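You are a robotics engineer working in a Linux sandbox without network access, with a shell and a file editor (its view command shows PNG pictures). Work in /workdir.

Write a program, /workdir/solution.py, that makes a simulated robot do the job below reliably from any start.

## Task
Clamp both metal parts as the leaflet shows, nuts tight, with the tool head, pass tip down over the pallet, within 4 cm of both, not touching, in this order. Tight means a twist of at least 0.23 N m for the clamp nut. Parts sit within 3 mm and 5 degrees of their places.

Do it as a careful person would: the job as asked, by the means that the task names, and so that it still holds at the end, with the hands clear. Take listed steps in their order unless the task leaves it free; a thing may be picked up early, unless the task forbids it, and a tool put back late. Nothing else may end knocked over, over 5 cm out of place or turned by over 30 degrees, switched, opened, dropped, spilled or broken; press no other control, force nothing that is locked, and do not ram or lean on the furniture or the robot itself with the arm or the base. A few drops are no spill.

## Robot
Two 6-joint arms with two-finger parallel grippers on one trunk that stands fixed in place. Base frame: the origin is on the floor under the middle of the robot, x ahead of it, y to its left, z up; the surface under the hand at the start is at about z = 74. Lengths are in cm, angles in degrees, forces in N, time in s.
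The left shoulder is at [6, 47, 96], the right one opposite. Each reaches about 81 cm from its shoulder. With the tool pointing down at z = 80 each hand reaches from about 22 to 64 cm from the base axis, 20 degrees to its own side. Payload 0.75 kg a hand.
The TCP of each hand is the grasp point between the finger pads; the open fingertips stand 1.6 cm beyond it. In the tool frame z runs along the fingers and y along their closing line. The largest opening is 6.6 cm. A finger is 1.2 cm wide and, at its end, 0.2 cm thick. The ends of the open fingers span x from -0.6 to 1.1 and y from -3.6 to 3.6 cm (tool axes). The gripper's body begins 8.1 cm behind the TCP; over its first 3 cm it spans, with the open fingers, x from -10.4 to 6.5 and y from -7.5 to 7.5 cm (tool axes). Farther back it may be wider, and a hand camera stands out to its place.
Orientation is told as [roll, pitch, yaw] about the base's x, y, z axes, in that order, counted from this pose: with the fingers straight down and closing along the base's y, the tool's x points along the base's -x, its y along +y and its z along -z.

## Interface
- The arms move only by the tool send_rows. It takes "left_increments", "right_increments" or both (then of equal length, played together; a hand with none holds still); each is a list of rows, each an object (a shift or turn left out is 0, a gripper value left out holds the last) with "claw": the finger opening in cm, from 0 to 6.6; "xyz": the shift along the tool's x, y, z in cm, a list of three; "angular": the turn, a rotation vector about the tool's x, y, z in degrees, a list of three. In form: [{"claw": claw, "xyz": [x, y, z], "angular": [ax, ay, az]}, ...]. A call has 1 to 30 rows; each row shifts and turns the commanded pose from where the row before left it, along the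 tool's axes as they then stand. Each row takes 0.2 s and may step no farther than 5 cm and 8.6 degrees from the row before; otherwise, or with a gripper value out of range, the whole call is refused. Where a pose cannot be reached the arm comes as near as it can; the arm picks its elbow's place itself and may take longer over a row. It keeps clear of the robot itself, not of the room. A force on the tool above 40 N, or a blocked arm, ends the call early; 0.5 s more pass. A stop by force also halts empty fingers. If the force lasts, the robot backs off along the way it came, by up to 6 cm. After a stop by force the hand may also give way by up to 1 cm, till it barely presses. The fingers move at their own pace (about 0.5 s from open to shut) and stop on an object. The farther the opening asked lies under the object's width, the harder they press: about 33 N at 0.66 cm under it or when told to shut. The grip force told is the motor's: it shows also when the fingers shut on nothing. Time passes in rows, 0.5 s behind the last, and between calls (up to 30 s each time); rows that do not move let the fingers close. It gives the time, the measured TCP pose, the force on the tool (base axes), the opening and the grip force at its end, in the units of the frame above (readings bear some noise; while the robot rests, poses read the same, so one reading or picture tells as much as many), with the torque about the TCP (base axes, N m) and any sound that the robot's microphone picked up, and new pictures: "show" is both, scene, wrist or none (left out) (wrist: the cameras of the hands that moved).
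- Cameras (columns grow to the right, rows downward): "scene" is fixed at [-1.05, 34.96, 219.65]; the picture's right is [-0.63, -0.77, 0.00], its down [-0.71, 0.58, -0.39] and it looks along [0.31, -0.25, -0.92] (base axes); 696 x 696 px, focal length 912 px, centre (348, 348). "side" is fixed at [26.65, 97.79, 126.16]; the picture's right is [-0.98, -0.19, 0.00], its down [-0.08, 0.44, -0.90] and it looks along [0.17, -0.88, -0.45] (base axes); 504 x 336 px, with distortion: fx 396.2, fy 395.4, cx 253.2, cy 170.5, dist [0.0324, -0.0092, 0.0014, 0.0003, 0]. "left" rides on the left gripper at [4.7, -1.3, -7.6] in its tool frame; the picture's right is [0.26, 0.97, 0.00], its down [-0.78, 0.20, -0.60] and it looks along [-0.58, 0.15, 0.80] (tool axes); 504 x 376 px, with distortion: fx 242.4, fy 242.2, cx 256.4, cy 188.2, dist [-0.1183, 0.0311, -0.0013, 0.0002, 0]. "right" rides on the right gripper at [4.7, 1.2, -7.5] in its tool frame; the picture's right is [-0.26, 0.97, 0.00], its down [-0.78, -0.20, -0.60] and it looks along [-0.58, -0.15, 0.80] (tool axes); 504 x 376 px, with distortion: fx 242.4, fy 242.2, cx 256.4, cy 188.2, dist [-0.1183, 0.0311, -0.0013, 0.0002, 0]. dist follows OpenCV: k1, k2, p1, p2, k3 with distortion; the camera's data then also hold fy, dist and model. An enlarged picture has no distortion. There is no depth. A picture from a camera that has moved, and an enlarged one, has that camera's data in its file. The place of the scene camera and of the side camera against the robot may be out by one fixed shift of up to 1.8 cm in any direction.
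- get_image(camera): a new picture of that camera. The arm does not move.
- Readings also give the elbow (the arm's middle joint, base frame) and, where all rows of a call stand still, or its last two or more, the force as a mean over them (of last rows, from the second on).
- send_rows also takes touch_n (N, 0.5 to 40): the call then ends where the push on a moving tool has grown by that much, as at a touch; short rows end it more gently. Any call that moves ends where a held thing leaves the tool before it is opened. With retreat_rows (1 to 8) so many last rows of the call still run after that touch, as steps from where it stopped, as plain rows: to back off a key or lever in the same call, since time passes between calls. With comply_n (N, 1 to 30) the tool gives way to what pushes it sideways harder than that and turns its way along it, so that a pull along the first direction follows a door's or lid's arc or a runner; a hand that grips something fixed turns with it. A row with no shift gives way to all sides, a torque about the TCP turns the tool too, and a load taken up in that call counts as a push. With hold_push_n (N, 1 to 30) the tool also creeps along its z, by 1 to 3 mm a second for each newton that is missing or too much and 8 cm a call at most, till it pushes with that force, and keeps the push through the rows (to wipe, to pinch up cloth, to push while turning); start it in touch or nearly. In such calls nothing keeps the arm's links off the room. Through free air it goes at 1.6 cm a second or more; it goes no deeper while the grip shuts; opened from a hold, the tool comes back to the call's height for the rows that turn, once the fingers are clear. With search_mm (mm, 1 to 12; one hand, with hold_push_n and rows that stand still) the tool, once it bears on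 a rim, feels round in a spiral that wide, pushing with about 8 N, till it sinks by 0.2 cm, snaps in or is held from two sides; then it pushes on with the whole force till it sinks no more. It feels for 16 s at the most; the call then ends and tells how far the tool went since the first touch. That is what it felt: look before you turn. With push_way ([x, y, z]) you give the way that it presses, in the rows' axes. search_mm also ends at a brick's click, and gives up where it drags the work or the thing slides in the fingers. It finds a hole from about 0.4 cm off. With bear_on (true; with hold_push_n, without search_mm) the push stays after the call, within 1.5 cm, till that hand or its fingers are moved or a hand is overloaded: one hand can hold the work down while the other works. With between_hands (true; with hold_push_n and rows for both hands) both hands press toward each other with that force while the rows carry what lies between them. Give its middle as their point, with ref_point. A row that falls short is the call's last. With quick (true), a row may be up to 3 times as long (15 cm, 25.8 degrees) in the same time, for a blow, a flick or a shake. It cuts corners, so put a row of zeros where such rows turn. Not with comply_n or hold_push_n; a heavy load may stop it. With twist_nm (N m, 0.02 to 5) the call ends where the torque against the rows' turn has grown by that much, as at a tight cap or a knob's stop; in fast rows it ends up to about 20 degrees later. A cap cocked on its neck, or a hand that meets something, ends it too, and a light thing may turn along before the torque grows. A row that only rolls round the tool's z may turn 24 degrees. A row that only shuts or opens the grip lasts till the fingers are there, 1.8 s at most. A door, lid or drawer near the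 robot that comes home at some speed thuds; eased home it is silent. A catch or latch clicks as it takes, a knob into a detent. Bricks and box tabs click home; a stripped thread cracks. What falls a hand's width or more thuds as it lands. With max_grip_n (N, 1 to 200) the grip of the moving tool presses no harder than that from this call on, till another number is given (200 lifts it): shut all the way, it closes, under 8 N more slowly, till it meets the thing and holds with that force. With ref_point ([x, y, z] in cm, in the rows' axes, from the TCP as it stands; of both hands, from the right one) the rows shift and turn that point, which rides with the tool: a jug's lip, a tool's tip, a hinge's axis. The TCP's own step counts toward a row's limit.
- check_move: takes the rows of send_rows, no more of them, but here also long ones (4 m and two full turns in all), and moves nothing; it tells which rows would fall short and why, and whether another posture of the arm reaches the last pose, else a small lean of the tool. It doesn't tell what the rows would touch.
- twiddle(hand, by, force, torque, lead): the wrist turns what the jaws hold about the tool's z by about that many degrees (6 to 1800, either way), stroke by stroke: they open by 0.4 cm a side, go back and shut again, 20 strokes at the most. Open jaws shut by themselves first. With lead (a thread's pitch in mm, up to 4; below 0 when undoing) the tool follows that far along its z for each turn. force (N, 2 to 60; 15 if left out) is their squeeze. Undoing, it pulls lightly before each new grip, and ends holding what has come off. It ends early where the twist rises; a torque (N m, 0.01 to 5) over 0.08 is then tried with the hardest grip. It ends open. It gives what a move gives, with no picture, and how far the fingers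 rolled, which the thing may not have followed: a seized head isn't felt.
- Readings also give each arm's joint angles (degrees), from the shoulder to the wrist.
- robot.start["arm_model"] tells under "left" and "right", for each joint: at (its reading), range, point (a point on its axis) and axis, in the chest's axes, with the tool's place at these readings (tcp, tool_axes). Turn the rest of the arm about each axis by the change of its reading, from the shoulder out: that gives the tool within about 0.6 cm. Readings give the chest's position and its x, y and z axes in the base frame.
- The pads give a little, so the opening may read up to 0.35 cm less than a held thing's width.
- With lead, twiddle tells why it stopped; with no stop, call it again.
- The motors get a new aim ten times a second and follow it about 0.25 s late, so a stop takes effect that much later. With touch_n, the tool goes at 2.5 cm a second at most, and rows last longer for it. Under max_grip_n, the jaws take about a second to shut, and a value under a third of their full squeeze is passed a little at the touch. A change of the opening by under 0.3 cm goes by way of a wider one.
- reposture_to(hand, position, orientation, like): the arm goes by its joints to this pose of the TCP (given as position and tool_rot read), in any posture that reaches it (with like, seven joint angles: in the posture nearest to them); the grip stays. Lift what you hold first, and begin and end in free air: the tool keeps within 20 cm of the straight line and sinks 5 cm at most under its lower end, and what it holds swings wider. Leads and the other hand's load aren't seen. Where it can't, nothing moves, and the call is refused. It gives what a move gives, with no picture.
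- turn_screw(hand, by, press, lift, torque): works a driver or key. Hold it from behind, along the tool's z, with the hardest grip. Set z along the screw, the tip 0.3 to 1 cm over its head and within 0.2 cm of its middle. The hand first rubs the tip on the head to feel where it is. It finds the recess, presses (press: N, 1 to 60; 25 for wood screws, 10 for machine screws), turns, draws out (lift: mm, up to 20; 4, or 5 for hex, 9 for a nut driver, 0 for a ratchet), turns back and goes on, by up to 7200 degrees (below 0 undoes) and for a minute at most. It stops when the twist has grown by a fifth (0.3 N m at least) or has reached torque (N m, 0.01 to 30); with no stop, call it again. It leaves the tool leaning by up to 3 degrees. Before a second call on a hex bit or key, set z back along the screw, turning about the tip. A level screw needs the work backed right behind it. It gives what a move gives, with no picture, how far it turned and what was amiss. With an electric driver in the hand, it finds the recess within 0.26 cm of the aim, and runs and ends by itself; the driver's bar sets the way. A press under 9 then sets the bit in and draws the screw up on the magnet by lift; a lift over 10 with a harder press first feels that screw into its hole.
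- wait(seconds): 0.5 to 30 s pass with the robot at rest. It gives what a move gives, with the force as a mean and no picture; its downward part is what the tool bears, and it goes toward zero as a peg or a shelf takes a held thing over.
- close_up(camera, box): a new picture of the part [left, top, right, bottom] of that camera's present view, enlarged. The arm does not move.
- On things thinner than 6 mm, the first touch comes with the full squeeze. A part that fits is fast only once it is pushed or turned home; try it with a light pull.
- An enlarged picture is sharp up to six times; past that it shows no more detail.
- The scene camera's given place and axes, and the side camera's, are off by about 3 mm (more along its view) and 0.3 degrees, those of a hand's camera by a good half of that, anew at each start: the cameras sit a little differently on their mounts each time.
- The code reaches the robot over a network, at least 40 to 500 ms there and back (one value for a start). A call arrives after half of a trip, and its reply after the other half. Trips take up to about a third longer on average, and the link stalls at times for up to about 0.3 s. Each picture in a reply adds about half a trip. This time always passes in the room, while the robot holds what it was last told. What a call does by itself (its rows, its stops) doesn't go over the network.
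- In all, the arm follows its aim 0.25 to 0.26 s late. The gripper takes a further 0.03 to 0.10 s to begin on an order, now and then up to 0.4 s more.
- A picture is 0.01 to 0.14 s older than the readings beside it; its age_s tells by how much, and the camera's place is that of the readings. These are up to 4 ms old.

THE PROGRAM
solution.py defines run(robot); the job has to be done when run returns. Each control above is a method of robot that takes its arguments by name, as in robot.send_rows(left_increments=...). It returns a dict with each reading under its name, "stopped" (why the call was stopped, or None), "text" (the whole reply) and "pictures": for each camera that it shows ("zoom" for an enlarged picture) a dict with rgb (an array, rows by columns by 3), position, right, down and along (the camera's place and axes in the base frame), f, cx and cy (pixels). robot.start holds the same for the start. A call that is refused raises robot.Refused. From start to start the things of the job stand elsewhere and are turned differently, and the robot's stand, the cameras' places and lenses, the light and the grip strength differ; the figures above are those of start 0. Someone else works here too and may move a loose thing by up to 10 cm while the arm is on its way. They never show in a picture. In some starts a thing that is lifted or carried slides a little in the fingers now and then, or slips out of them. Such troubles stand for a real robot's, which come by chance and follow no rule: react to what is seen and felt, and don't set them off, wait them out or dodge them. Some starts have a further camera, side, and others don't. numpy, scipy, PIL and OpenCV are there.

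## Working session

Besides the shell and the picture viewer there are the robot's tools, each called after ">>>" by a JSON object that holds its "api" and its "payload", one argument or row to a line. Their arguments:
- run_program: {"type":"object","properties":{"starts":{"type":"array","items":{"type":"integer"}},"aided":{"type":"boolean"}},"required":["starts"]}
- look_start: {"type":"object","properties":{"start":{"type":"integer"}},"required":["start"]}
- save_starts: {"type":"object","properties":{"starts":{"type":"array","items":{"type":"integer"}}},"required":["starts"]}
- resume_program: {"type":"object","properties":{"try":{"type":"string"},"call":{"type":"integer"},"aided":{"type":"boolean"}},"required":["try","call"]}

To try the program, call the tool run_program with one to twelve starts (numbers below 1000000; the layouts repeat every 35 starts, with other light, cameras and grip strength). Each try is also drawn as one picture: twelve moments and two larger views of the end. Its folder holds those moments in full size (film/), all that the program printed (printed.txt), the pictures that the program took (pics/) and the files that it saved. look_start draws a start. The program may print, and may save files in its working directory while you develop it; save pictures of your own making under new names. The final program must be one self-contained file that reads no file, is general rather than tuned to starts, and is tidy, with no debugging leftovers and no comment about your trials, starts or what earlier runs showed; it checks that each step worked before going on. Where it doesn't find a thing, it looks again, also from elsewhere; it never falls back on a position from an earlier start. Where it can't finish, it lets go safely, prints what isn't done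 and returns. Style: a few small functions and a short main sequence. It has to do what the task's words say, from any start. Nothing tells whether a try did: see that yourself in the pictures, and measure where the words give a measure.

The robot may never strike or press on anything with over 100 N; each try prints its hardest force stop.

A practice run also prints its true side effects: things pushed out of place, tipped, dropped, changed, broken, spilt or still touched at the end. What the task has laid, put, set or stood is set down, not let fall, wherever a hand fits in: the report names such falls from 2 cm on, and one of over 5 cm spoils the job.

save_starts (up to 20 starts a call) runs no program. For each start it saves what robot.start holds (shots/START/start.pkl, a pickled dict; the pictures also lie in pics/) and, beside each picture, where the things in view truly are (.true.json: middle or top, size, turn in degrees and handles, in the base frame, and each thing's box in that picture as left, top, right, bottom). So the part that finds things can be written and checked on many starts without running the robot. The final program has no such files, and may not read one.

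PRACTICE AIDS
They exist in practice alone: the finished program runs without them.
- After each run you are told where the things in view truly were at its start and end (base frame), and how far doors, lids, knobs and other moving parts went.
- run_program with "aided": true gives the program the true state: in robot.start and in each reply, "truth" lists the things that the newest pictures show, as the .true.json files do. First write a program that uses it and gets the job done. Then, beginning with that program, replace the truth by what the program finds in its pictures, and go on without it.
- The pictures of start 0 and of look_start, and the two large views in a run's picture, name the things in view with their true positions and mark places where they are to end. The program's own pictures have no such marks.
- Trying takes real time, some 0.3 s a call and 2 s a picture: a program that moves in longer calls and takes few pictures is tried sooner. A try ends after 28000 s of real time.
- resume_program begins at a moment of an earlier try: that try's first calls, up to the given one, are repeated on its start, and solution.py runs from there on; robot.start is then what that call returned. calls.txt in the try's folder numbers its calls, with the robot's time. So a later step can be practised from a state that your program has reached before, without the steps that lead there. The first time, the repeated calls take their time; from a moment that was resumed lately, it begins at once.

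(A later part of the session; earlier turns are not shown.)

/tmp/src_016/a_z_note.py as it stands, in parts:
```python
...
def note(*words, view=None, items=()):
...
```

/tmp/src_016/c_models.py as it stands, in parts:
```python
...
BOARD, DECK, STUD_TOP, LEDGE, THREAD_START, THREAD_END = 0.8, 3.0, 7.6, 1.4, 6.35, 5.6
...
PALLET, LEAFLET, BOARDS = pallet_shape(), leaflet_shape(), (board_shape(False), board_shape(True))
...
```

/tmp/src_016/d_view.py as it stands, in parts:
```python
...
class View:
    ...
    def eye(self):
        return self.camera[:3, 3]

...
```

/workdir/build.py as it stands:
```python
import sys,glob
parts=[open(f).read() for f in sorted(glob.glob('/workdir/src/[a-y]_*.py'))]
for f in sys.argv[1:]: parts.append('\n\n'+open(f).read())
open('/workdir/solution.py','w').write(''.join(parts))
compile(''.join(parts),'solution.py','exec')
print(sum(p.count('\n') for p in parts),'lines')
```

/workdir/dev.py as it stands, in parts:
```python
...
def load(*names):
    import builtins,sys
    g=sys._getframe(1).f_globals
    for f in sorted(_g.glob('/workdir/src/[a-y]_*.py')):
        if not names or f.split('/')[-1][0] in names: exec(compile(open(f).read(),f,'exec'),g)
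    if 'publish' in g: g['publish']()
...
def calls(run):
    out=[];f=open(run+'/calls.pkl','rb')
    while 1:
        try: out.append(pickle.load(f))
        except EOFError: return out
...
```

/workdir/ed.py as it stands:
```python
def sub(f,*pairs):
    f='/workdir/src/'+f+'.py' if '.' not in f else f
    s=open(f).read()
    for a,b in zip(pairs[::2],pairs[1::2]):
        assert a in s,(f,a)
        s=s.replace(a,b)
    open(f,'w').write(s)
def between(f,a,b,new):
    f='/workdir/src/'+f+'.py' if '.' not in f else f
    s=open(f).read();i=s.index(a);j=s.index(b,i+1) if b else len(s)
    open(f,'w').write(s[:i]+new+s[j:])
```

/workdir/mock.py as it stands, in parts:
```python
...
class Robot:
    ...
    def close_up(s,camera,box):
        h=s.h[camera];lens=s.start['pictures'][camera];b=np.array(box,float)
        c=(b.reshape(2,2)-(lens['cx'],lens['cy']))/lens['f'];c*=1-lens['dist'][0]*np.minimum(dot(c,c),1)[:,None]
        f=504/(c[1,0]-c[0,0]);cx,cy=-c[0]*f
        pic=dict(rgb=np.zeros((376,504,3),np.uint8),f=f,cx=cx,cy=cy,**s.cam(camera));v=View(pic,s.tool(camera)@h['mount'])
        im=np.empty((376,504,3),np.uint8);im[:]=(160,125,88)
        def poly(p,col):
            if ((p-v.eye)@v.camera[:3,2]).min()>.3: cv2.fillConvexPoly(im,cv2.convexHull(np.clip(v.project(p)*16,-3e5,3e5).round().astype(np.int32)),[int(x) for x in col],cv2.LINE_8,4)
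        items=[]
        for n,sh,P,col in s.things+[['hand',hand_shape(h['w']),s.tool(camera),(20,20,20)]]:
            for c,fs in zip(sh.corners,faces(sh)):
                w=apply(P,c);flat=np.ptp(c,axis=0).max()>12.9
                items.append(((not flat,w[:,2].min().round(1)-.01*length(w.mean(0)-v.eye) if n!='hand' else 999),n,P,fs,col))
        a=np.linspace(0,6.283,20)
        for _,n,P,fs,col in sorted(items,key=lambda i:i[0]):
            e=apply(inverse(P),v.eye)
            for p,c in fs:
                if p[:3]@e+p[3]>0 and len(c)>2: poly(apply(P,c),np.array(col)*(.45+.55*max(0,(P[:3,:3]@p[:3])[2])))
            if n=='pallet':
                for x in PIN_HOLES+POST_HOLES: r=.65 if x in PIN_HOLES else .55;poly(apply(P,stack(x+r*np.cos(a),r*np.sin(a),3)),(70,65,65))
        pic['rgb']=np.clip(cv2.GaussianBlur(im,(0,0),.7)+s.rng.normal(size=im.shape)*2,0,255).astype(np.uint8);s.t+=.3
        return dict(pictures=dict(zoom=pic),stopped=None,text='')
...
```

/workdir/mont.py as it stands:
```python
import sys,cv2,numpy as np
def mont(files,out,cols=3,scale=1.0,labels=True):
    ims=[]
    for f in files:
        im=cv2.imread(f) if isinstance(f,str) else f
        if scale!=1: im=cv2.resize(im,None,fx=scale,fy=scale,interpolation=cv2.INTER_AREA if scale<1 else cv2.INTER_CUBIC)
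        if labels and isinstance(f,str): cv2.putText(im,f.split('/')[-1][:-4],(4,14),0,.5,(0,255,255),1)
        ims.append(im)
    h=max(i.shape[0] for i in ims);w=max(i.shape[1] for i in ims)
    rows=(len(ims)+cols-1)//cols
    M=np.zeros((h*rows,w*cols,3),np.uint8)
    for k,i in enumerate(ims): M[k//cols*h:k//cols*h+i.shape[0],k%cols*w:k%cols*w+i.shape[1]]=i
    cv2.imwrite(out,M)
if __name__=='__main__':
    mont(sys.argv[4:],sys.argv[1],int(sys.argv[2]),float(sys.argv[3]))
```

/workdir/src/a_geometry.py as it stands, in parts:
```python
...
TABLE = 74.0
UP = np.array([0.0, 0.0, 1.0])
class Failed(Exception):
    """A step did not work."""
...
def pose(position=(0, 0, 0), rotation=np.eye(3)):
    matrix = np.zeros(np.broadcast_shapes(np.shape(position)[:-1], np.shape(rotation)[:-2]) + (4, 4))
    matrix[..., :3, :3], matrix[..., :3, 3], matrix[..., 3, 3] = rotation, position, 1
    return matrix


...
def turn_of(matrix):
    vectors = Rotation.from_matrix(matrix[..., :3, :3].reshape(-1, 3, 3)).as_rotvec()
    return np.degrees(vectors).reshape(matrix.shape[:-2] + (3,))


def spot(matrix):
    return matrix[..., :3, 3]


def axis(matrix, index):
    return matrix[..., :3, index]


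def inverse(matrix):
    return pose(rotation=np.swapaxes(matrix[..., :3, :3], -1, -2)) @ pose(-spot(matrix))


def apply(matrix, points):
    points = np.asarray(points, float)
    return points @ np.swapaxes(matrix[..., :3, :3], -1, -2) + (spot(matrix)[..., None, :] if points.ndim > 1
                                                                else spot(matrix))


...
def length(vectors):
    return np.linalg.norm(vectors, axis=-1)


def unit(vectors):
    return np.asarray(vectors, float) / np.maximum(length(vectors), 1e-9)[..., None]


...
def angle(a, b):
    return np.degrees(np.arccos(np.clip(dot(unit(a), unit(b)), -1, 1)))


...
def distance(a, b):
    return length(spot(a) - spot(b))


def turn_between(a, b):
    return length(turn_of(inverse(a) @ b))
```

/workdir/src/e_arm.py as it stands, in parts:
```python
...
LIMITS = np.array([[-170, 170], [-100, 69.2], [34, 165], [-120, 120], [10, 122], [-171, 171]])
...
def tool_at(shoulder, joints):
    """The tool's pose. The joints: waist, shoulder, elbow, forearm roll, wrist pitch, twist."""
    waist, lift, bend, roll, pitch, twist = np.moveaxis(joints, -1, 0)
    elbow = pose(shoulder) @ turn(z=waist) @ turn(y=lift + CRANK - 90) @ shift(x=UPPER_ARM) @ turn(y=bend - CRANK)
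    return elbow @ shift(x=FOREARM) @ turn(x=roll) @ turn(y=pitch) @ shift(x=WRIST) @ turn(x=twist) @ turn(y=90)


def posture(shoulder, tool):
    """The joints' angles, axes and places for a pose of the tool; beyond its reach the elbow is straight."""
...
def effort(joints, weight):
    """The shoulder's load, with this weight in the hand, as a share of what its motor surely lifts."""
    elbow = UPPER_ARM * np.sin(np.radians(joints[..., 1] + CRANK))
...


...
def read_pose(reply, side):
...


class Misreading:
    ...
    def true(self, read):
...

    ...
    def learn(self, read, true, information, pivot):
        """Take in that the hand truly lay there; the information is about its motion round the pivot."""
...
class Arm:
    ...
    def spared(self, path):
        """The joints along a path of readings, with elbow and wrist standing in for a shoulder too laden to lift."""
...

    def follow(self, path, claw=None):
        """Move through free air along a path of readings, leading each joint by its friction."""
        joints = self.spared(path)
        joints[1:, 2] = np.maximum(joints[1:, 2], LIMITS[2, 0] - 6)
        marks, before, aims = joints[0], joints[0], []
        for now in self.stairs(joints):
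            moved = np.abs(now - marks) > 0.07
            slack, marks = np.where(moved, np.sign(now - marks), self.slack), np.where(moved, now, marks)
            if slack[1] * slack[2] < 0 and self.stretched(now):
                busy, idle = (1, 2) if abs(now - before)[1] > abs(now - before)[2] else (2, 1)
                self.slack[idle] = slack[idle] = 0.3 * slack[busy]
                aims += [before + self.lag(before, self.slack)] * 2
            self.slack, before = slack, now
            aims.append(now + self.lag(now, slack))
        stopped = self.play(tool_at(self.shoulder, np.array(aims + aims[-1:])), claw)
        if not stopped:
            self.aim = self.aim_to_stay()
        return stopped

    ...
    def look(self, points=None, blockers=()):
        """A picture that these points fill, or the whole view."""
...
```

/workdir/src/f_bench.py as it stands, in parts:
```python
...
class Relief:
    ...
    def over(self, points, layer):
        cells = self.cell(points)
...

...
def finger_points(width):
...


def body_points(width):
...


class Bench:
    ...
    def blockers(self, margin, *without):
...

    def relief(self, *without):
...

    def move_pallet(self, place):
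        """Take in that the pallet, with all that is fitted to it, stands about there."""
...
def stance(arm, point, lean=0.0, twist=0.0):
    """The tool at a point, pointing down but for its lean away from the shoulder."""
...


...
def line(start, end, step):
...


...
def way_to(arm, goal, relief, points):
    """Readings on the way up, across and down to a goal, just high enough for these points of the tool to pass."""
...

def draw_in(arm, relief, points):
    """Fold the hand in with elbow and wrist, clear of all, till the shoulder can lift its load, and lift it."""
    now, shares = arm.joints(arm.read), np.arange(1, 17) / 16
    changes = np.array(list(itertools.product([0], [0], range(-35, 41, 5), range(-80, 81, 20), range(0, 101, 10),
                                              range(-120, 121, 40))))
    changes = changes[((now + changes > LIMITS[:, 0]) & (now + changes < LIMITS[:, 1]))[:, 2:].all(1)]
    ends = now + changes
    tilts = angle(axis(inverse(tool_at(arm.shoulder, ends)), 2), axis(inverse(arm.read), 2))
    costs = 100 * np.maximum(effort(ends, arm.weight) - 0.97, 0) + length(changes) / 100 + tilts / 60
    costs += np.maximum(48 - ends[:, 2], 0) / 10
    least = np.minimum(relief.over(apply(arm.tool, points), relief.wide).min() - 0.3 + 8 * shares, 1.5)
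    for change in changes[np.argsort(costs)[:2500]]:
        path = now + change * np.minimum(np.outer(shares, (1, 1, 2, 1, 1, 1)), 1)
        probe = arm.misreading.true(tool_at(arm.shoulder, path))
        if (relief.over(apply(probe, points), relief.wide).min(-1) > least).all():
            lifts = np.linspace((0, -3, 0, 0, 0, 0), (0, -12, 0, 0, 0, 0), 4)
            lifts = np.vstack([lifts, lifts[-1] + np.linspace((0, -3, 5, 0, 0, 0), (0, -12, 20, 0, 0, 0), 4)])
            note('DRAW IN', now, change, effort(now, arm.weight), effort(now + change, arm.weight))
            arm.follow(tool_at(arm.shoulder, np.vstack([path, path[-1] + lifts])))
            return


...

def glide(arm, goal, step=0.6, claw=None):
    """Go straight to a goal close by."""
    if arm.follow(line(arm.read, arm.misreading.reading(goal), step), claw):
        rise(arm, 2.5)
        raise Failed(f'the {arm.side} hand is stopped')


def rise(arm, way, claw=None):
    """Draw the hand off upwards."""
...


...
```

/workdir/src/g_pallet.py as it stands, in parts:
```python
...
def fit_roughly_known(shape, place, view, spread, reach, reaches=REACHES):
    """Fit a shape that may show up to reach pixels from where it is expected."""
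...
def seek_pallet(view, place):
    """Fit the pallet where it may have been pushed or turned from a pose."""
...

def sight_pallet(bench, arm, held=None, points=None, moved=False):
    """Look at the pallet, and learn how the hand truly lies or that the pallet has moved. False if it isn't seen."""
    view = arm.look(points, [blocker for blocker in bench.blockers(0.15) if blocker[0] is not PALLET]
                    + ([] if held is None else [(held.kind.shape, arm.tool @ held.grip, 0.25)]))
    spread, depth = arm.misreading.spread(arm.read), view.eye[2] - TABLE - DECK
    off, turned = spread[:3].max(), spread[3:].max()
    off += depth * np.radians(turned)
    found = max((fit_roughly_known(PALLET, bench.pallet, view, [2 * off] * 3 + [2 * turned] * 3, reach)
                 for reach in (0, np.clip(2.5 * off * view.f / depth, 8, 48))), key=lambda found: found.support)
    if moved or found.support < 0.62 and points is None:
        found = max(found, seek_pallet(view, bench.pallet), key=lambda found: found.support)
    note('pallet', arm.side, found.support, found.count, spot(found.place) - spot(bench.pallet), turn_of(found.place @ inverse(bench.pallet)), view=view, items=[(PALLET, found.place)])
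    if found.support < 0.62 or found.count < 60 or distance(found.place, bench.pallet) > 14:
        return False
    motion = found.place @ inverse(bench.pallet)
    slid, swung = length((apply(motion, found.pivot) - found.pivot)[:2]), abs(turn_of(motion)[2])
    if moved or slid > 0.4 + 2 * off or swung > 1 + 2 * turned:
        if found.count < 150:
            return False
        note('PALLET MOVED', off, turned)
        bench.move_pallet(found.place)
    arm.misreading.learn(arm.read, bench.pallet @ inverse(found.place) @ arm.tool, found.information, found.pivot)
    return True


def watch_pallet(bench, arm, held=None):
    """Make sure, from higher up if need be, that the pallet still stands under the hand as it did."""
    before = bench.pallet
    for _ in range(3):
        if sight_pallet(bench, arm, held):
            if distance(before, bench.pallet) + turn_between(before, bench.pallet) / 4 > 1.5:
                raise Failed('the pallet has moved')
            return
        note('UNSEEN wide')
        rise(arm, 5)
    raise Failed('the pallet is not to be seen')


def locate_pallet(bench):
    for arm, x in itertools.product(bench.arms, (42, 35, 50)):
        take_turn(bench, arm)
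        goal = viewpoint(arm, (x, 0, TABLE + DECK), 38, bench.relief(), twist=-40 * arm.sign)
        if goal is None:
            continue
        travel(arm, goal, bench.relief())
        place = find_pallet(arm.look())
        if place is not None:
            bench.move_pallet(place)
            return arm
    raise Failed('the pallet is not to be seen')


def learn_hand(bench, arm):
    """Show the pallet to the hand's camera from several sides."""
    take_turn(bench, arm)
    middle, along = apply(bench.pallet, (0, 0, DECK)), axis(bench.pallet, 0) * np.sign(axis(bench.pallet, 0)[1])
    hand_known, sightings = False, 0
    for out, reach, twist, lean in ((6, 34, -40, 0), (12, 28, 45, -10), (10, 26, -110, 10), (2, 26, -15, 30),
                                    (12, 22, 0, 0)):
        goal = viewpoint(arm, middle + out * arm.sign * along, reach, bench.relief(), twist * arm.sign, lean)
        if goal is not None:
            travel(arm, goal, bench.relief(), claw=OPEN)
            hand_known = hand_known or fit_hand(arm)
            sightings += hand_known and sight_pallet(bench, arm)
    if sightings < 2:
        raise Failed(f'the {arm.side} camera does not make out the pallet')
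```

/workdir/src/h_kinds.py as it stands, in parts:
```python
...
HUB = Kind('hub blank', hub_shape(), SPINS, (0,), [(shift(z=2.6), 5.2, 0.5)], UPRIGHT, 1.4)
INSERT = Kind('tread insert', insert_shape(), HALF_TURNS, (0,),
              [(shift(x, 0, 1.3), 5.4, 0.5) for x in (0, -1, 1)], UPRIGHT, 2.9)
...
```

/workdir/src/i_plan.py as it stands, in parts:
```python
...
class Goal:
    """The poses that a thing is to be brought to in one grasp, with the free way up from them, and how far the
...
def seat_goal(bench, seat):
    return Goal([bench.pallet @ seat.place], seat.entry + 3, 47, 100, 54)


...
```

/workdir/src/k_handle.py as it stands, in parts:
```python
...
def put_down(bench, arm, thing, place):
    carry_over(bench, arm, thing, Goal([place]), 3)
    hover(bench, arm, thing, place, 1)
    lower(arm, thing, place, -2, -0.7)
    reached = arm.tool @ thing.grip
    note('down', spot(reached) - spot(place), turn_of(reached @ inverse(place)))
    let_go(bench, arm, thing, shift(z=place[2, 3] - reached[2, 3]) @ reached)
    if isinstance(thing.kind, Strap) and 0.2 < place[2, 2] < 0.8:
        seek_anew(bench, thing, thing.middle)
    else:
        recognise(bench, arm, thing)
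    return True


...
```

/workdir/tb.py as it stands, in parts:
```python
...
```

```bash
cd /workdir; python3 build.py exp/main.py; (for s in 26 20; do QUICK=1 python3 mock.py $s > /tmp/o$s.txt 2>&1; done & for s in 28 27; do QUICK=1 python3 mock.py $s > /tmp/o$s.txt 2>&1; done; wait); for s in 26 20 28 27; do echo == $s; sort /tmp/o$s.txt | cut -d' ' -f1-3 | uniq -c | grep -v "time" | head -8; tail -1 /tmp/o$s.txt | cut -c1-700; grep "TUG\|tugged\|DRAG\|dragged\|TROUB\|FAIL\|MOVED\|HOME\|Error\|UNSEEN" /tmp/mock$s/log.txt | cut -c1-150 | head -14; done
```

```text
2596 lines
== 26
      1 FAILED no tool
time 1730 [('dowel p', -3.0, 0.2, 4.2), ('dowel p', -8.8, -0.0, 1.6), ('tread i', -5.9, 0.2, 3.0), ('hub bla', 7.9, 0.1, 3.0), ('heel po', 16.8, 0.2, 1.8), ('heel po', -16.7, -0.0, 1.8), ('long st', 13.7, -0.0, 4.5), ('long st', -13.7, -0.0, 4.5), ('short s', 2.1, -0.0, 4.7), ('clamp n', 2.0, -0.0, 5.6), ('clamp n', -13.7, -0.0, 5.6), ('clamp n', 13.6, -0.1, 5.6), ('tool he', -40.3, 3.9, 3.1)]
[153 248s] DRAG 67.60 [-3.55  0.63  0.00] left 30.00
[162 275s] dragged 0.52 [-3.54  0.63 -0.02] [0.00 0.00 0.00]
[166 280s] PALLET MOVED 0.32 0.39
[573 832s] UNSEEN wide
[948 1466s] TUG 3.43 tool head 3.59 [-1.83 -2.98  0.00] [0.00 0.00 0.00]
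[960 1495s] tugged 2.48 [ 0.06  0.07 -0.04] [0.00 0.00 0.00]
[1187 1730s] FAILED no tool head is to be found
== 20
      1 FAILED no tool
time 1314 [('dowel p', -8.8, -0.0, 1.6), ('dowel p', -2.8, -0.0, 1.6), ('tread i', -6.0, 0.0, 3.0), ('hub bla', 7.9, 0.0, 3.0), ('heel po', -16.8, -0.0, 1.8), ('heel po', 16.6, 0.0, 1.8), ('long st', -13.7, 0.1, 4.5), ('long st', 13.7, 0.0, 4.6), ('short s', 2.1, 0.1, 4.7), ('clamp n', -13.6, 0.1, 5.6), ('clamp n', 2.3, 0.0, 5.6), ('clamp n', 13.6, 0.1, 5.6), ('tool he', 33.7, 0.1, 1.8)]
[740 1039s] TUG 1.82 tool head 1.68 [-3.04  1.74  0.00] [0.00 0.00 0.00]
[749 1051s] tugged 2.42 [-0.07  0.06 -0.12] [0.00 0.00 0.00]
[998 1309s] FAILED no tool head is to be found
== 28
      1 FAILED no tool
      7 HIT hub blank
      1 RAKE 541
      1 RAKE 542
      1 RAKE 543
      1 RAKE 544
time 1567 [('dowel p', -2.8, 0.0, 1.6), ('dowel p', -8.8, -0.0, 1.6), ('tread i', -6.0, 0.0, 3.0), ('hub bla', 7.8, -0.0, 3.0), ('heel po', -16.7, -0.0, 1.8), ('heel po', 16.6, 0.2, 1.8), ('long st', 13.6, -0.0, 4.4), ('long st', -13.7, -0.0, 4.4), ('short s', 2.1, -0.0, 4.5), ('clamp n', -13.6, 0.1, 5.6), ('clamp n', 13.6, 0.2, 5.6), ('clamp n', 2.3, 0.1, 5.6), ('tool he', 14.4, -10.0, 5.8)]
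[148 183s] UNSEEN wide
[150 185s] UNSEEN wide
[152 187s] UNSEEN wide
[153 193s] TROUBLE the pallet is not to be seen
[187 245s] UNSEEN
[399 499s] TUG 6.10 long strap 4.67 [-3.11 -3.84  0.00] [ 0.00  0.00 30.00]
[411 545s] tugged 3.20 [ 0.18 -0.06 -0.12] [0.00 0.00 0.00]
[427 569s] TROUBLE the fingers missed the long strap
[445 606s] TROUBLE the long strap lies badly in the hand
[872 1270s] TUG 7.01
[893 1319s] TROUBLE the tool head is not where it was
[1117 1566s] FAILED no tool head is to be found
== 27
      1 FAILED the hub
time 432 [('dowel p', -2.8, -0.0, 1.6), ('dowel p', -8.8, 0.0, 1.6), ('tread i', -5.8, -0.0, 3.0), ('hub bla', -36.4, -3.1, 0.8), ('heel po', -14.5, -13.5, 0.0), ('heel po', -12.3, 11.1, 0.0), ('long st', 0.5, -10.4, 0.0), ('long st', 23.5, 7.2, 0.8), ('short s', 13.2, -14.7, 0.0), ('clamp n', 43.9, -10.5, 0.0), ('clamp n', 40.1, 20.0, 2.6), ('clamp n', 16.4, 15.1, 2.6), ('tool he', 42.2, 15.2, 2.3)]
[139 176s] TROUBLE the hub blank is not where it was
[146 188s] TROUBLE the hub blank is not where it was
[153 200s] TROUBLE the hub blank is not where it was
[158 212s] TROUBLE the hub blank is not where it was
[165 232s] TROUBLE the hub blank is not where it was
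[171 247s] TROUBLE the hub blank is not where it was
[200 283s] TROUBLE the hub blank is not where it was
[215 298s] TROUBLE the hub blank is not where it was
[230 312s] TROUBLE the hub blank is not where it was
[245 330s] TROUBLE the hub blank is not where it was
[260 348s] TROUBLE the hub blank is not where it was
[275 364s] TROUBLE the hub blank is not where it was
[290 377s] TROUBLE the hub blank is not where it was
[305 394s] TROUBLE the hub blank is not where it was
```

```bash
cd /workdir; grep HIT /tmp/o28.txt | tr '\n' ';'; echo; awk '/^\[(14[0-9]|15[0-5]|39[89]|4[0-5][0-9]) /' /tmp/mock28/log.txt | grep -v "  low" | cut -c1-140 | head -60; grep -A3 "PLAN hub" /tmp/mock27/log.txt | head -5 | cut -c1-150
```

```text
HIT hub blank 1310.0;HIT hub blank 1310.2;HIT hub blank 1311.0;HIT hub blank 1311.2;HIT hub blank 1312.0;HIT hub blank 1312.2;HIT hub blank 1312.4;
[141 170s] settled [-0.01 -0.01 -0.00] [-0.11  0.06 -0.04] 
[142 171s] gripped 4.94 5.20 33.00
[144 174s] held hub blank 0.40 0.40 202 [-0.00  0.00 -0.02] [ 0.04 -0.02 -0.02]  #57
[147 183s] held hub blank 0.41 0.41 219 [ 0.01  0.01 -0.01] [ 0.09 -0.11 -0.04]  #58
[148 183s] pallet left 0.78 58 [-0.16 -0.07  0.04] [-0.02  0.16  0.02] #59
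[148 183s] UNSEEN wide
[150 185s] pallet left 0.95 38 [-0.15 -0.08 -0.02] [-0.43  0.01 -0.02] #60
[150 185s] UNSEEN wide
[152 187s] pallet left 0.76 44 [-0.20  0.09  0.14] [-0.61  1.19  0.01] #61
[152 187s] UNSEEN wide
[153 193s] TROUBLE the pallet is not to be seen
[398 499s] pallet right 0.68 118 [-0.00  0.00  0.01] [ 0.08  0.12 -0.03] #155
[399 499s] thing short strap 0.73 163 [-0.02  0.03  0.08] [-1.53 -0.75  0.45] #156
[399 499s] thing short strap 0.49 163 [-0.04  0.37 -0.32] [-0.33 -0.68  0.47] #157
[399 499s] thing short strap 0.45 147 [-0.06 -0.05  0.46] [ 2.38 -0.52  0.46] #158
[399 499s] CENTRE -0.03
[399 499s] SAVED
[399 499s] TUG 6.10 long strap 4.67 [-3.11 -3.84  0.00] [ 0.00  0.00 30.00]
[399 499s] PLAN long strap [59.83 -5.92 74.60] 1.00 4.67 right 37.50 None
[405 528s] thing long strap 0.80 62 [ 0.14 -0.13 -0.06] [0.68 0.36 0.42] #159
[405 528s] thing long strap 0.48 76 [ 0.37 -0.41 -0.06] [ 1.97 -0.52  0.87] #160
[407 532s] thing long strap 0.77 133 [-0.00 -0.01  0.00] [-0.43  0.20 -0.12] #161
[410 540s] settled [ 0.00 -0.01 -0.01] [ 0.06 -0.13 -0.01] 
[411 545s] tugged 3.20 [ 0.18 -0.06 -0.12] [0.00 0.00 0.00]
[416 552s] survey [56.91 -9.81 74.00]  #162
[417 552s] blob [57.29 -8.52 74.00] 3.71 long strap [57.60 -8.18 74.62] 0.79 #163
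[418 552s] blob [ 54.53 -14.61  74.00] 1.59 clamp nut [ 54.32 -14.68  75.29] 0.63 #164
[418 552s] PLAN long strap [57.60 -8.18 74.62] 0.79 8.80 right 21.36 None
[420 556s] thing long strap 0.67 173 [0.01 0.01 0.28] [ 4.49 -3.06  0.19] #165
[420 556s] thing long strap 0.60 183 [ 0.12 -0.06  0.33] [ 3.95 -4.18  0.13] #166
[422 559s] thing long strap 0.73 139 [-0.12  0.10 -0.22] [-1.78  0.89 -0.06] #167
[425 567s] settled [-0.00  0.00 -0.00] [ 0.37 -0.36  0.12] 
[426 568s] gripped 1.44 2.40 33.00
[427 569s] TROUBLE the fingers missed the long strap
[431 580s] survey [57.46 -8.09 74.00]  #168
[432 580s] blob [57.56 -8.07 74.00] 3.73 long strap [57.86 -7.78 74.62] 0.77 #169
[433 580s] blob [ 54.54 -14.60  74.00] 1.57 clamp nut [ 54.34 -14.66  75.29] 0.69 #170
[433 580s] PLAN long strap [57.86 -7.78 74.62] 0.77 10.38 right 21.47 None
[435 584s] thing long strap 0.80 169 [0.06 0.05 0.00] [-0.17  0.12  0.06] #171
[435 584s] thing long strap 0.71 136 [ 1.14 -0.67  0.02] [-0.17  0.34  0.09] #172
[437 590s] thing long strap 0.76 128 [ 0.03 -0.00  0.01] [0.52 0.48 0.21] #173
[440 597s] settled [-0.00 -0.00  0.01] [ 0.38 -0.33  0.08] 
[441 599s] gripped 2.14 2.40 33.00
[443 602s] held long strap 0.32 0.17 93 [ 0.18 -0.07  0.31] [  0.57 -14.38   0.49] LOOSE #174
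[445 606s] held long strap 0.35 0.23 132 [ 0.04 -0.04  0.28] [ 0.84 -7.76  1.43] LOOSE #175
[445 606s] TROUBLE the long strap lies badly in the hand
[447 612s] held long strap 0.35 0.35 131 [ 0.01  0.01 -0.05] [ 0.18 -0.15  0.08]  #176
[449 614s] held long strap 0.36 0.36 131 [ 0.00  0.00 -0.01] [ 0.14 -0.14  0.06]  #177
[453 619s] down [-0.11 -0.05  0.43] [-0.20 -0.18  0.14]
[457 622s] thing long strap 0.36 170 [ 0.03 -0.11  0.26] [-2.17 -2.57 -1.04] #178
[457 622s] thing long strap 0.59 170 [-1.52 -0.10 -0.16] [-1.14  8.34 -3.01] #179
[457 622s] rival 0.22 long strap 0.80 [0.08 0.09 0.81] 0.95
[457 622s] PLAN long strap [ 43.47 -44.46  75.40] 0.80 1.24 right 8.71 None
[459 624s] thing long strap 0.59 186 [-0.17 -0.07  0.34] [-8.30  3.85  2.14] #180
[459 624s] thing long strap 0.53 184 [-0.80 -0.07  0.62] [-8.70  0.25  1.43] #181
[459 624s] rival 0.55 long strap 0.37 [-0.11 -0.17 -0.29] 0.99
[137 171s] PLAN hub blank [61.52 33.64 76.65] 1.00 8.47 left 37.50 None
[139 176s] thing hub blank 0.27 237 [-0.24  0.08 -0.70] [ 0.50 -0.37  0.02] #55
[139 176s] rival 0.25 hub blank 0.25 [-0.18  0.16 -0.03] 1.00
[139 176s] TROUBLE the hub blank is not where it was
--
```

```bash
cd /workdir; awk '/^\[(87[0-9]|88[0-9]|89[0-5]) /' /tmp/mock28/log.txt | cut -c1-140 | tail -22; sed -n 187,193p runs/016_start24/log.txt | cut -c1-140; python3 mont.py /tmp/m.png 3 0.9 runs/016_start24/dbg/{126,127}.jpg /tmp/mock28/dbg/059.jpg
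```

```text
[871 1270s] pallet right 0.94 162 [ 0.03  0.01 -0.00] [ 0.06  0.02 -0.08] #274
[872 1270s] NUT 0.63 [ 0.14  0.09 -0.04] #275
[872 1270s] SAVED
[872 1270s] TUG 7.01
[872 1270s] PLAN tool head [ 72.50 -28.53  76.04] 1.00 21.74 right 41.00 [ 31.00 -11.80  76.30]
[874 1275s] thing tool head 0.74 134 [-0.07 -0.12 -0.14] [ 0.10 -0.45  0.06] #276
[876 1278s] thing tool head 0.72 159 [-0.02 -0.04 -0.00] [-0.01  0.04  0.20] #277
[879 1284s] settled [-0.01  0.01  0.01] [ 0.05 -0.15  0.03] 
[880 1285s] gripped 4.36 4.60 33.00
[882 1288s] held tool head 0.68 0.68 153 [-0.05  0.01  0.05] [0.10 0.38 0.17]  #278
[885 1296s] held tool head 0.68 0.68 152 [ 0.00 -0.00 -0.01] [0.03 0.05 0.04]  #279
[888 1310s] held tool head 0.69 0.69 152 [-0.00  0.00 -0.00] [ 0.00 -0.01  0.00]  #280
[888 1310s]   low [4.52 2.95 3.44] 0.00
[889 1311s]   low [2.93 2.26 3.29] 0.88
[889 1311s] down [2.93 2.26 3.29] [-25.16  30.69  14.45]
[893 1319s] thing tool head 0.20 215 [-1.73  0.28 -0.61] [ 5.88  1.57 -6.16] #281
[893 1319s] TROUBLE the tool head is not where it was
[265 415s] held tread insert 0.69 0.69 209 [ 0.01  0.02 -0.01] [ 0.01 -0.06 -0.17]  #125
[266 415s] pallet right 0.97 22 [-0.12 -0.79 -0.16] [0.12 0.00 0.06] #126
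[266 415s] UNSEEN wide
[268 418s] pallet right 0.00 0 [0.00 0.00 0.00] [0.00 0.00 0.00] #127
[268 418s] UNSEEN wide
[270 421s] pallet right 0.00 0 [0.00 0.00 0.00] [0.00 0.00 0.00] #128
[270 421s] UNSEEN wide
```

View /tmp/m.png

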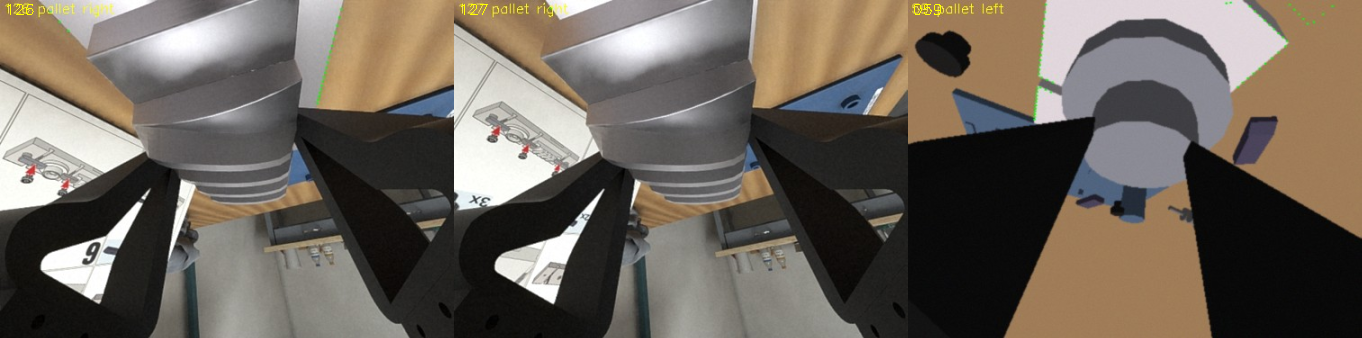

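```bash
cd /workdir; cat > /tmp/x.py <<'EOF'
from dev import *; load()
c=calls('/tmp/mock28')
def reply(x):
    r=[e for e in x if isinstance(e,dict) and 'right_position' in e]
    return r[0] if r else {}
S=np.array([6,-47,96.])
for k in range(880,890):
    r=reply(c[k])
    if r: T=read_pose(r,'right');q=posture(S,T)[0];print(k,spot(T).round(1),q.round(),effort(q,3.5).round(2),angle(axis(T,2),-UP).round())
EOF
python3 - < /tmp/x.py; grep -c DRAW /tmp/mock28/log.txt
```

```text
880 [ 72.8 -28.2  77.5] [ 19.  61.  54. -24.  26.  24.] 1.17 42.0
881 [ 73.2 -28.   81. ] [ 19.  61.  45. -20.  38.  20.] 1.18 39.0
883 [32.1  0.  84.9] [ 56.  61.  32.  14. 103. -43.] 1.07 21.0
884 [32.  -0.2 80.1] [ 55.  61.  41.  16.  93. -47.] 1.06 22.0
886 [32.  -0.2 79.1] [ 55.  61.  43.  17.  90. -48.] 1.06 22.0
887 [32.1 -0.3 78.1] [ 54.  61.  46.  19.  88. -51.] 1.05 24.0
889 [30.8 -1.  77.6] [ 54.  62.  46.  21.  91. -47.] 1.04 28.0
0
```

```bash
cd /workdir; cat > /tmp/x.py <<'EOF'
from ed import *
between('f_bench','def draw_in','def glide','''def folds(arm):
    """Changes of the joints below the shoulder that ease its load. The best come first, the elbow lifting if it can."""
    now = arm.joints(arm.read)
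    for bends in (range(-35, 0, 5), range(0, 41, 5)):
        changes = np.array(list(itertools.product([0], [0], bends, range(-80, 81, 20), range(0, 101, 10),
                                                  range(-120, 121, 40))))
        changes = changes[((now + changes > LIMITS[:, 0]) & (now + changes < LIMITS[:, 1]))[:, 2:].all(1)]
        ends = now + changes
        tilts = angle(axis(inverse(tool_at(arm.shoulder, ends)), 2), axis(inverse(arm.read), 2))
        loads = effort(ends, arm.weight)
        costs = 100 * np.maximum(loads - 0.97, 0) + length(changes) / 100 + tilts / 60 + np.maximum(48 - ends[:, 2], 0) / 10
        yield from (changes[k] for k in np.argsort(costs)[:800] if loads[k] < 1.05)


def draw_in(arm, relief, points):
    """Fold the hand in, clear of all, till the shoulder can lift its load, and lift it."""
    now, shares = arm.joints(arm.read), np.arange(1, 17) / 16
    least = np.minimum(relief.over(apply(arm.tool, points), relief.wide).min() - 0.3 + 8 * shares, 1.5)
    for change in folds(arm):
        path = now + change * np.minimum(np.outer(shares, (1, 1, 2, 1, 1, 1)), 1)
        probe = arm.misreading.true(tool_at(arm.shoulder, path))
        if (relief.over(apply(probe, points), relief.wide).min(-1) > least).all():
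            lifts = np.linspace((0, -3, 0, 0, 0, 0), (0, -12, 0, 0, 0, 0), 4)
            lifts = np.vstack([lifts, lifts[-1] + np.linspace((0, -3, 5, 0, 0, 0), (0, -12, 20, 0, 0, 0), 4)])
            note('DRAW IN', now, change, effort(now, arm.weight), effort(now + change, arm.weight))
            arm.follow(tool_at(arm.shoulder, np.vstack([path, path[-1] + lifts])), spare=False)
            return
    note('DRAW IN none')


def travel(arm, goal, relief, load=np.zeros((0, 3)), claw=None):
    """Go to the goal over all that stands on the way, with a load's points in the hand or the fingers set anew."""
    width = arm.width
    points = np.vstack([finger_points(max(width, claw or 0)), body_points(max(width, claw or 0)), load])
    for _ in range(3):
        up, onward = way_to(arm, goal, relief, points)
        if not arm.can_spare(up + onward):
            draw_in(arm, relief, points)
            up, onward = way_to(arm, goal, relief, points)
        if up and claw is not None and abs(claw - arm.width) > 0.2:
            stopped = arm.follow(up) or arm.follow(onward, claw)
        else:
            stopped = arm.follow(up + onward, claw, arm.can_spare(up + onward))
        if len(load) and abs(arm.width - width) > 0.45:
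            raise Failed('the load slipped out')
        if not stopped:
            return
        easier = stance(arm, arm.shoulder + 45 * unit((spot(arm.read) - arm.shoulder) * (2, 1, 0)))
        arm.follow(line(arm.read, pose(3 * UP + 2 * unit(spot(easier) - spot(arm.read))) @ arm.read, 1.0))
    raise Failed(f'the {arm.side} arm is stopped on its way')


''')
sub('e_arm','''    def follow(self, path, claw=None):
        """Move through free air along a path of readings, leading each joint by its friction."""
        joints = self.spared(path)
''','''    def can_spare(self, path):
        """Whether the hand keeps close to a path while the shoulder is spared."""
        return (self.spared(path)[1:] - self.joints(np.array(path)))[:, 1].max() < 5

    def follow(self, path, claw=None, spare=True):
        """Move through free air along a path of readings, leading each joint by its friction."""
        joints = self.spared(path) if spare else self.joints(np.array([self.read, *path]))
''')
sub('k_handle','''    reached = arm.tool @ thing.grip
    note('down\'''','''    reached = arm.tool @ thing.grip
    if reached[2, 3] > place[2, 3] + 1.5:
        rise(arm, 2)
        raise Failed(f'the {thing.kind.name} does not get down')
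    note('down\'''')
sub('i_plan','return Goal([bench.pallet @ seat.place], seat.entry + 3, 47, 100, 54)','return Goal([bench.pallet @ seat.place], seat.entry + 3, 47, 100, 48 if seat.kind in (INSERT, HUB) else 56)')
between('g_pallet','def sight_pallet','def locate_pallet','''def sight_pallet(bench, arm, held=None, points=None, moved=False):
    """Look at the pallet, and learn how the hand truly lies or that the pallet has moved.

    True if it is seen, None if it is out of sight, and False if it should show and doesn't.
    """
    view = arm.look(points, [blocker for blocker in bench.blockers(0.15) if blocker[0] is not PALLET]
                    + ([] if held is None else [(held.kind.shape, arm.tool @ held.grip, 0.25)]))
    spread, depth = arm.misreading.spread(arm.read), view.eye[2] - TABLE - DECK
    off, turned = spread[:3].max(), spread[3:].max()
    off += depth * np.radians(turned)
    found = max((fit_roughly_known(PALLET, bench.pallet, view, [2 * off] * 3 + [2 * turned] * 3, reach)
                 for reach in (0, np.clip(2.5 * off * view.f / depth, 8, 48))), key=lambda found: found.support)
    if found.count < (40 if found.support > 0.75 else 60):
        note('pallet hidden', found.support, found.count, view=view, items=[(PALLET, found.place)])
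        return None
    if moved or found.support < 0.62 and points is None:
        sought = seek_pallet(view, bench.pallet)
        found = sought if sought.count > 100 and sought.support > found.support else found
    note('pallet', arm.side, found.support, found.count, spot(found.place) - spot(bench.pallet), turn_of(found.place @ inverse(bench.pallet)), view=view, items=[(PALLET, found.place)])
    if found.support < 0.62 or distance(found.place, bench.pallet) > 14:
        return False
    motion = found.place @ inverse(bench.pallet)
    slid, swung = length((apply(motion, found.pivot) - found.pivot)[:2]), abs(turn_of(motion)[2])
    if moved or slid > 0.4 + 2 * off or swung > 1 + 2 * turned:
        if found.count < 150:
            return False
        note('PALLET MOVED', off, turned)
        bench.move_pallet(found.place)
    arm.misreading.learn(arm.read, bench.pallet @ inverse(found.place) @ arm.tool, found.information, found.pivot)
    return True


def watch_pallet(bench, arm, held=None):
    """Make sure, from higher up if need be, that the pallet does not show elsewhere than under the hand."""
    before = bench.pallet
    for _ in range(3):
        if sight_pallet(bench, arm, held) is not False:
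            if distance(before, bench.pallet) + turn_between(before, bench.pallet) / 4 > 1.5:
                raise Failed('the pallet has moved')
            return
        note('UNSEEN wide')
        rise(arm, 4)
    raise Failed('the pallet is not to be seen')


''')
sub('g_pallet','sightings += hand_known and sight_pallet(bench, arm)','sightings += bool(hand_known and sight_pallet(bench, arm))')
sub('/workdir/mock.py',"poly(apply(P,c),np.array(col)*","poly(apply(P,c),np.array((235,180,40) if n=='tool head' and c[:,2].max()<3.6 else col)*")
EOF
python3 - < /tmp/x.py; grep -n "sight_pallet" src/*.py | grep -v "def " | cut -c1-150; grep "UNSEEN" -B1 runs/016_start25/log.txt | cut -c1-120; for r in runs/016_start2[0-3] runs/016_start3?; do grep "pallet \(left\|right\)" $r/log.txt | awk '$6<60{print $5,$6}' | tr '\n' ';'; done
```

```text
src/g_pallet.py:91:        if sight_pallet(bench, arm, held) is not False:
src/g_pallet.py:125:            sightings += bool(hand_known and sight_pallet(bench, arm))
src/j_survey.py:245:    if not go_and_view(bench, arm, point, 24) or not sight_pallet(bench, arm):
src/k_handle.py:262:    if not (sight_pallet(bench, arm, thing, near) or sight_pallet(bench, arm, thing)):
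src/k_handle.py:269:    sight_pallet(bench, arm, points=frame(thing.middle, 9)) or sight_pallet(bench, arm)
src/k_handle.py:406:    sight_pallet(bench, arm, points=frame(nut.middle, 9)) or sight_pallet(bench, arm)
src/k_handle.py:427:            sight_pallet(bench, arm, points=frame(nut.middle, 8))
src/l_room.py:97:    sight_pallet(bench, arm, moved=True)
[1005 1543s] pallet right 0.93 52 [0.45 0.32 0.33] [-0.11 -1.17 -0.67] #317
[1005 1543s] UNSEEN wide
--
[1011 1549s] pallet right 0.94 45 [0.08 0.03 0.32] [ 0.16  0.07 -0.04] #321
[1011 1549s] UNSEEN
--
[1015 1551s] pallet right 0.97 46 [0.08 0.07 0.30] [ 0.11 -0.10 -0.05] #324
[1015 1551s] UNSEEN
0.87 20;0.95 13;0.94 18;0.94 16;0.98 53;0.98 54;0.90 37;0.92 24;0.94 52;0.96 53;0.87 17;0.00 0;0.98 49;0.95 59;0.97 48;0.95 54;0.97 41;0.97 49;0.88 37;0.89 34;0.97 52;0.97 53;0.90 59;
```

```bash
cd /workdir; ls; wc -l src/*.py; cat exp/main.py; cat src/z_main.py; cat build.py
```

```text
build.py
cmp.py
dev.py
ed.py
exp
mock.py
mont.py
pics
runs
shots
solution.py
src
start0
stops.py
tb.py
view
   111 src/a_geometry.py
    78 src/a_z_note.py
    78 src/b_shape.py
   124 src/c_models.py
   239 src/d_view.py
   303 src/e_arm.py
   268 src/f_bench.py
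   127 src/g_pallet.py
   150 src/h_kinds.py
   144 src/i_plan.py
   288 src/j_survey.py
   459 src/k_handle.py
    97 src/l_room.py
   114 src/m_job.py
    14 src/z_main.py
  2594 total
def save(bench):
    robot=bench.arms[0].robot
    for a in bench.arms: a.robot=None
    kinds={k:i for i,k in enumerate(STOCK)};shapes=[PALLET,LEAFLET,PLATE,*BOARDS]
    b=copy.copy(bench);b.floor=None;b.fallen=None;b.homes={kinds[k]:p for k,p in b.homes.items()};b.fixtures=[(shapes.index(s),p) for s,p in bench.fixtures];b.things=[dict(t.__dict__,kind=kinds[t.kind]) for t in bench.things]
    b.arms=[copy.copy(a) for a in bench.arms]
    for a in b.arms: a.lens=dict(a.lens,rgb=np.zeros((376,504,0)));a.reply={k:v for k,v in a.reply.items() if k!='pictures'}
    os.makedirs('state',exist_ok=True);pickle.dump(b,open(f'state/{NOTES["calls"]:04d}.pkl','wb'))
    for a in bench.arms: a.robot=robot
    note('SAVED')
def restore(path,robot):
    b=pickle.load(open(path,'rb'));shapes=[PALLET,LEAFLET,PLATE,*BOARDS]
    b.fixtures=[(shapes[i],p) for i,p in b.fixtures];b.floor=Relief(b.fixtures);b.things=[Thing(**dict(t,kind=list(STOCK)[t['kind']])) for t in b.things]
    for a in b.arms: a.robot=robot;a.weight=0;a.take(robot.start);a.aim=a.read if distance(a.aim,a.read)>2.5 else a.aim
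    b.fallen=set();b.homes={list(STOCK)[k]:p for k,p in getattr(b,"homes",{}).items()}
    return b
@guarded
def run(robot):
    NOTES['keep']=True
    if os.environ.get('RESUME') or RESUME: bench=restore(os.environ.get('RESUME') or RESUME,robot)
    else:
        bench=Bench([Arm(robot,'left'),Arm(robot,'right')])
        if os.environ.get('QUICK'):
            first=locate_pallet(bench);learn_hand(bench,first);bench.move_pallet(first.misreading.drop_base_offset()@bench.pallet)
            learn_hand(bench,[a for a in bench.arms if a is not first][0]);robot.robot.tell(bench)
        else: take_stock(bench)
    if os.environ.get('UPSET'): bench.fallen|={LONG,SHORT}
    try:
        EXTRA(bench)
        for seat in seats()[sum(t.fitted for t in bench.things):]:
            save(bench);fill(bench,seat)
        save(bench);pass_tool(bench);save(bench);return_tool(bench)
    except Failed as e: note('FAILED',e);print('FAILED',e)
    withdraw(bench)
RESUME=None
def EXTRA(bench): pass


def run(robot):
    bench = Bench([Arm(robot, 'left'), Arm(robot, 'right')])
    steps = [('finding the things', take_stock),
             *((f'fitting a {seat.kind.name}', functools.partial(fill, seat=seat)) for seat in seats()),
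             ('passing the tool head over the parts', pass_tool), ('putting the tool head back', return_tool)]
    for done, (_, step) in enumerate(steps):
        try:
            step(bench)
        except (Failed, robot.Refused) as trouble:
            print(f'Stopped: {trouble}. Not done: {", ".join(name for name, _ in steps[done:])}.')
            break
    withdraw(bench)
import sys,glob
parts=[open(f).read() for f in sorted(glob.glob('/workdir/src/[a-y]_*.py'))]
for f in sys.argv[1:]: parts.append('\n\n'+open(f).read())
open('/workdir/solution.py','w').write(''.join(parts))
compile(''.join(parts),'solution.py','exec')
print(sum(p.count('\n') for p in parts),'lines')
```

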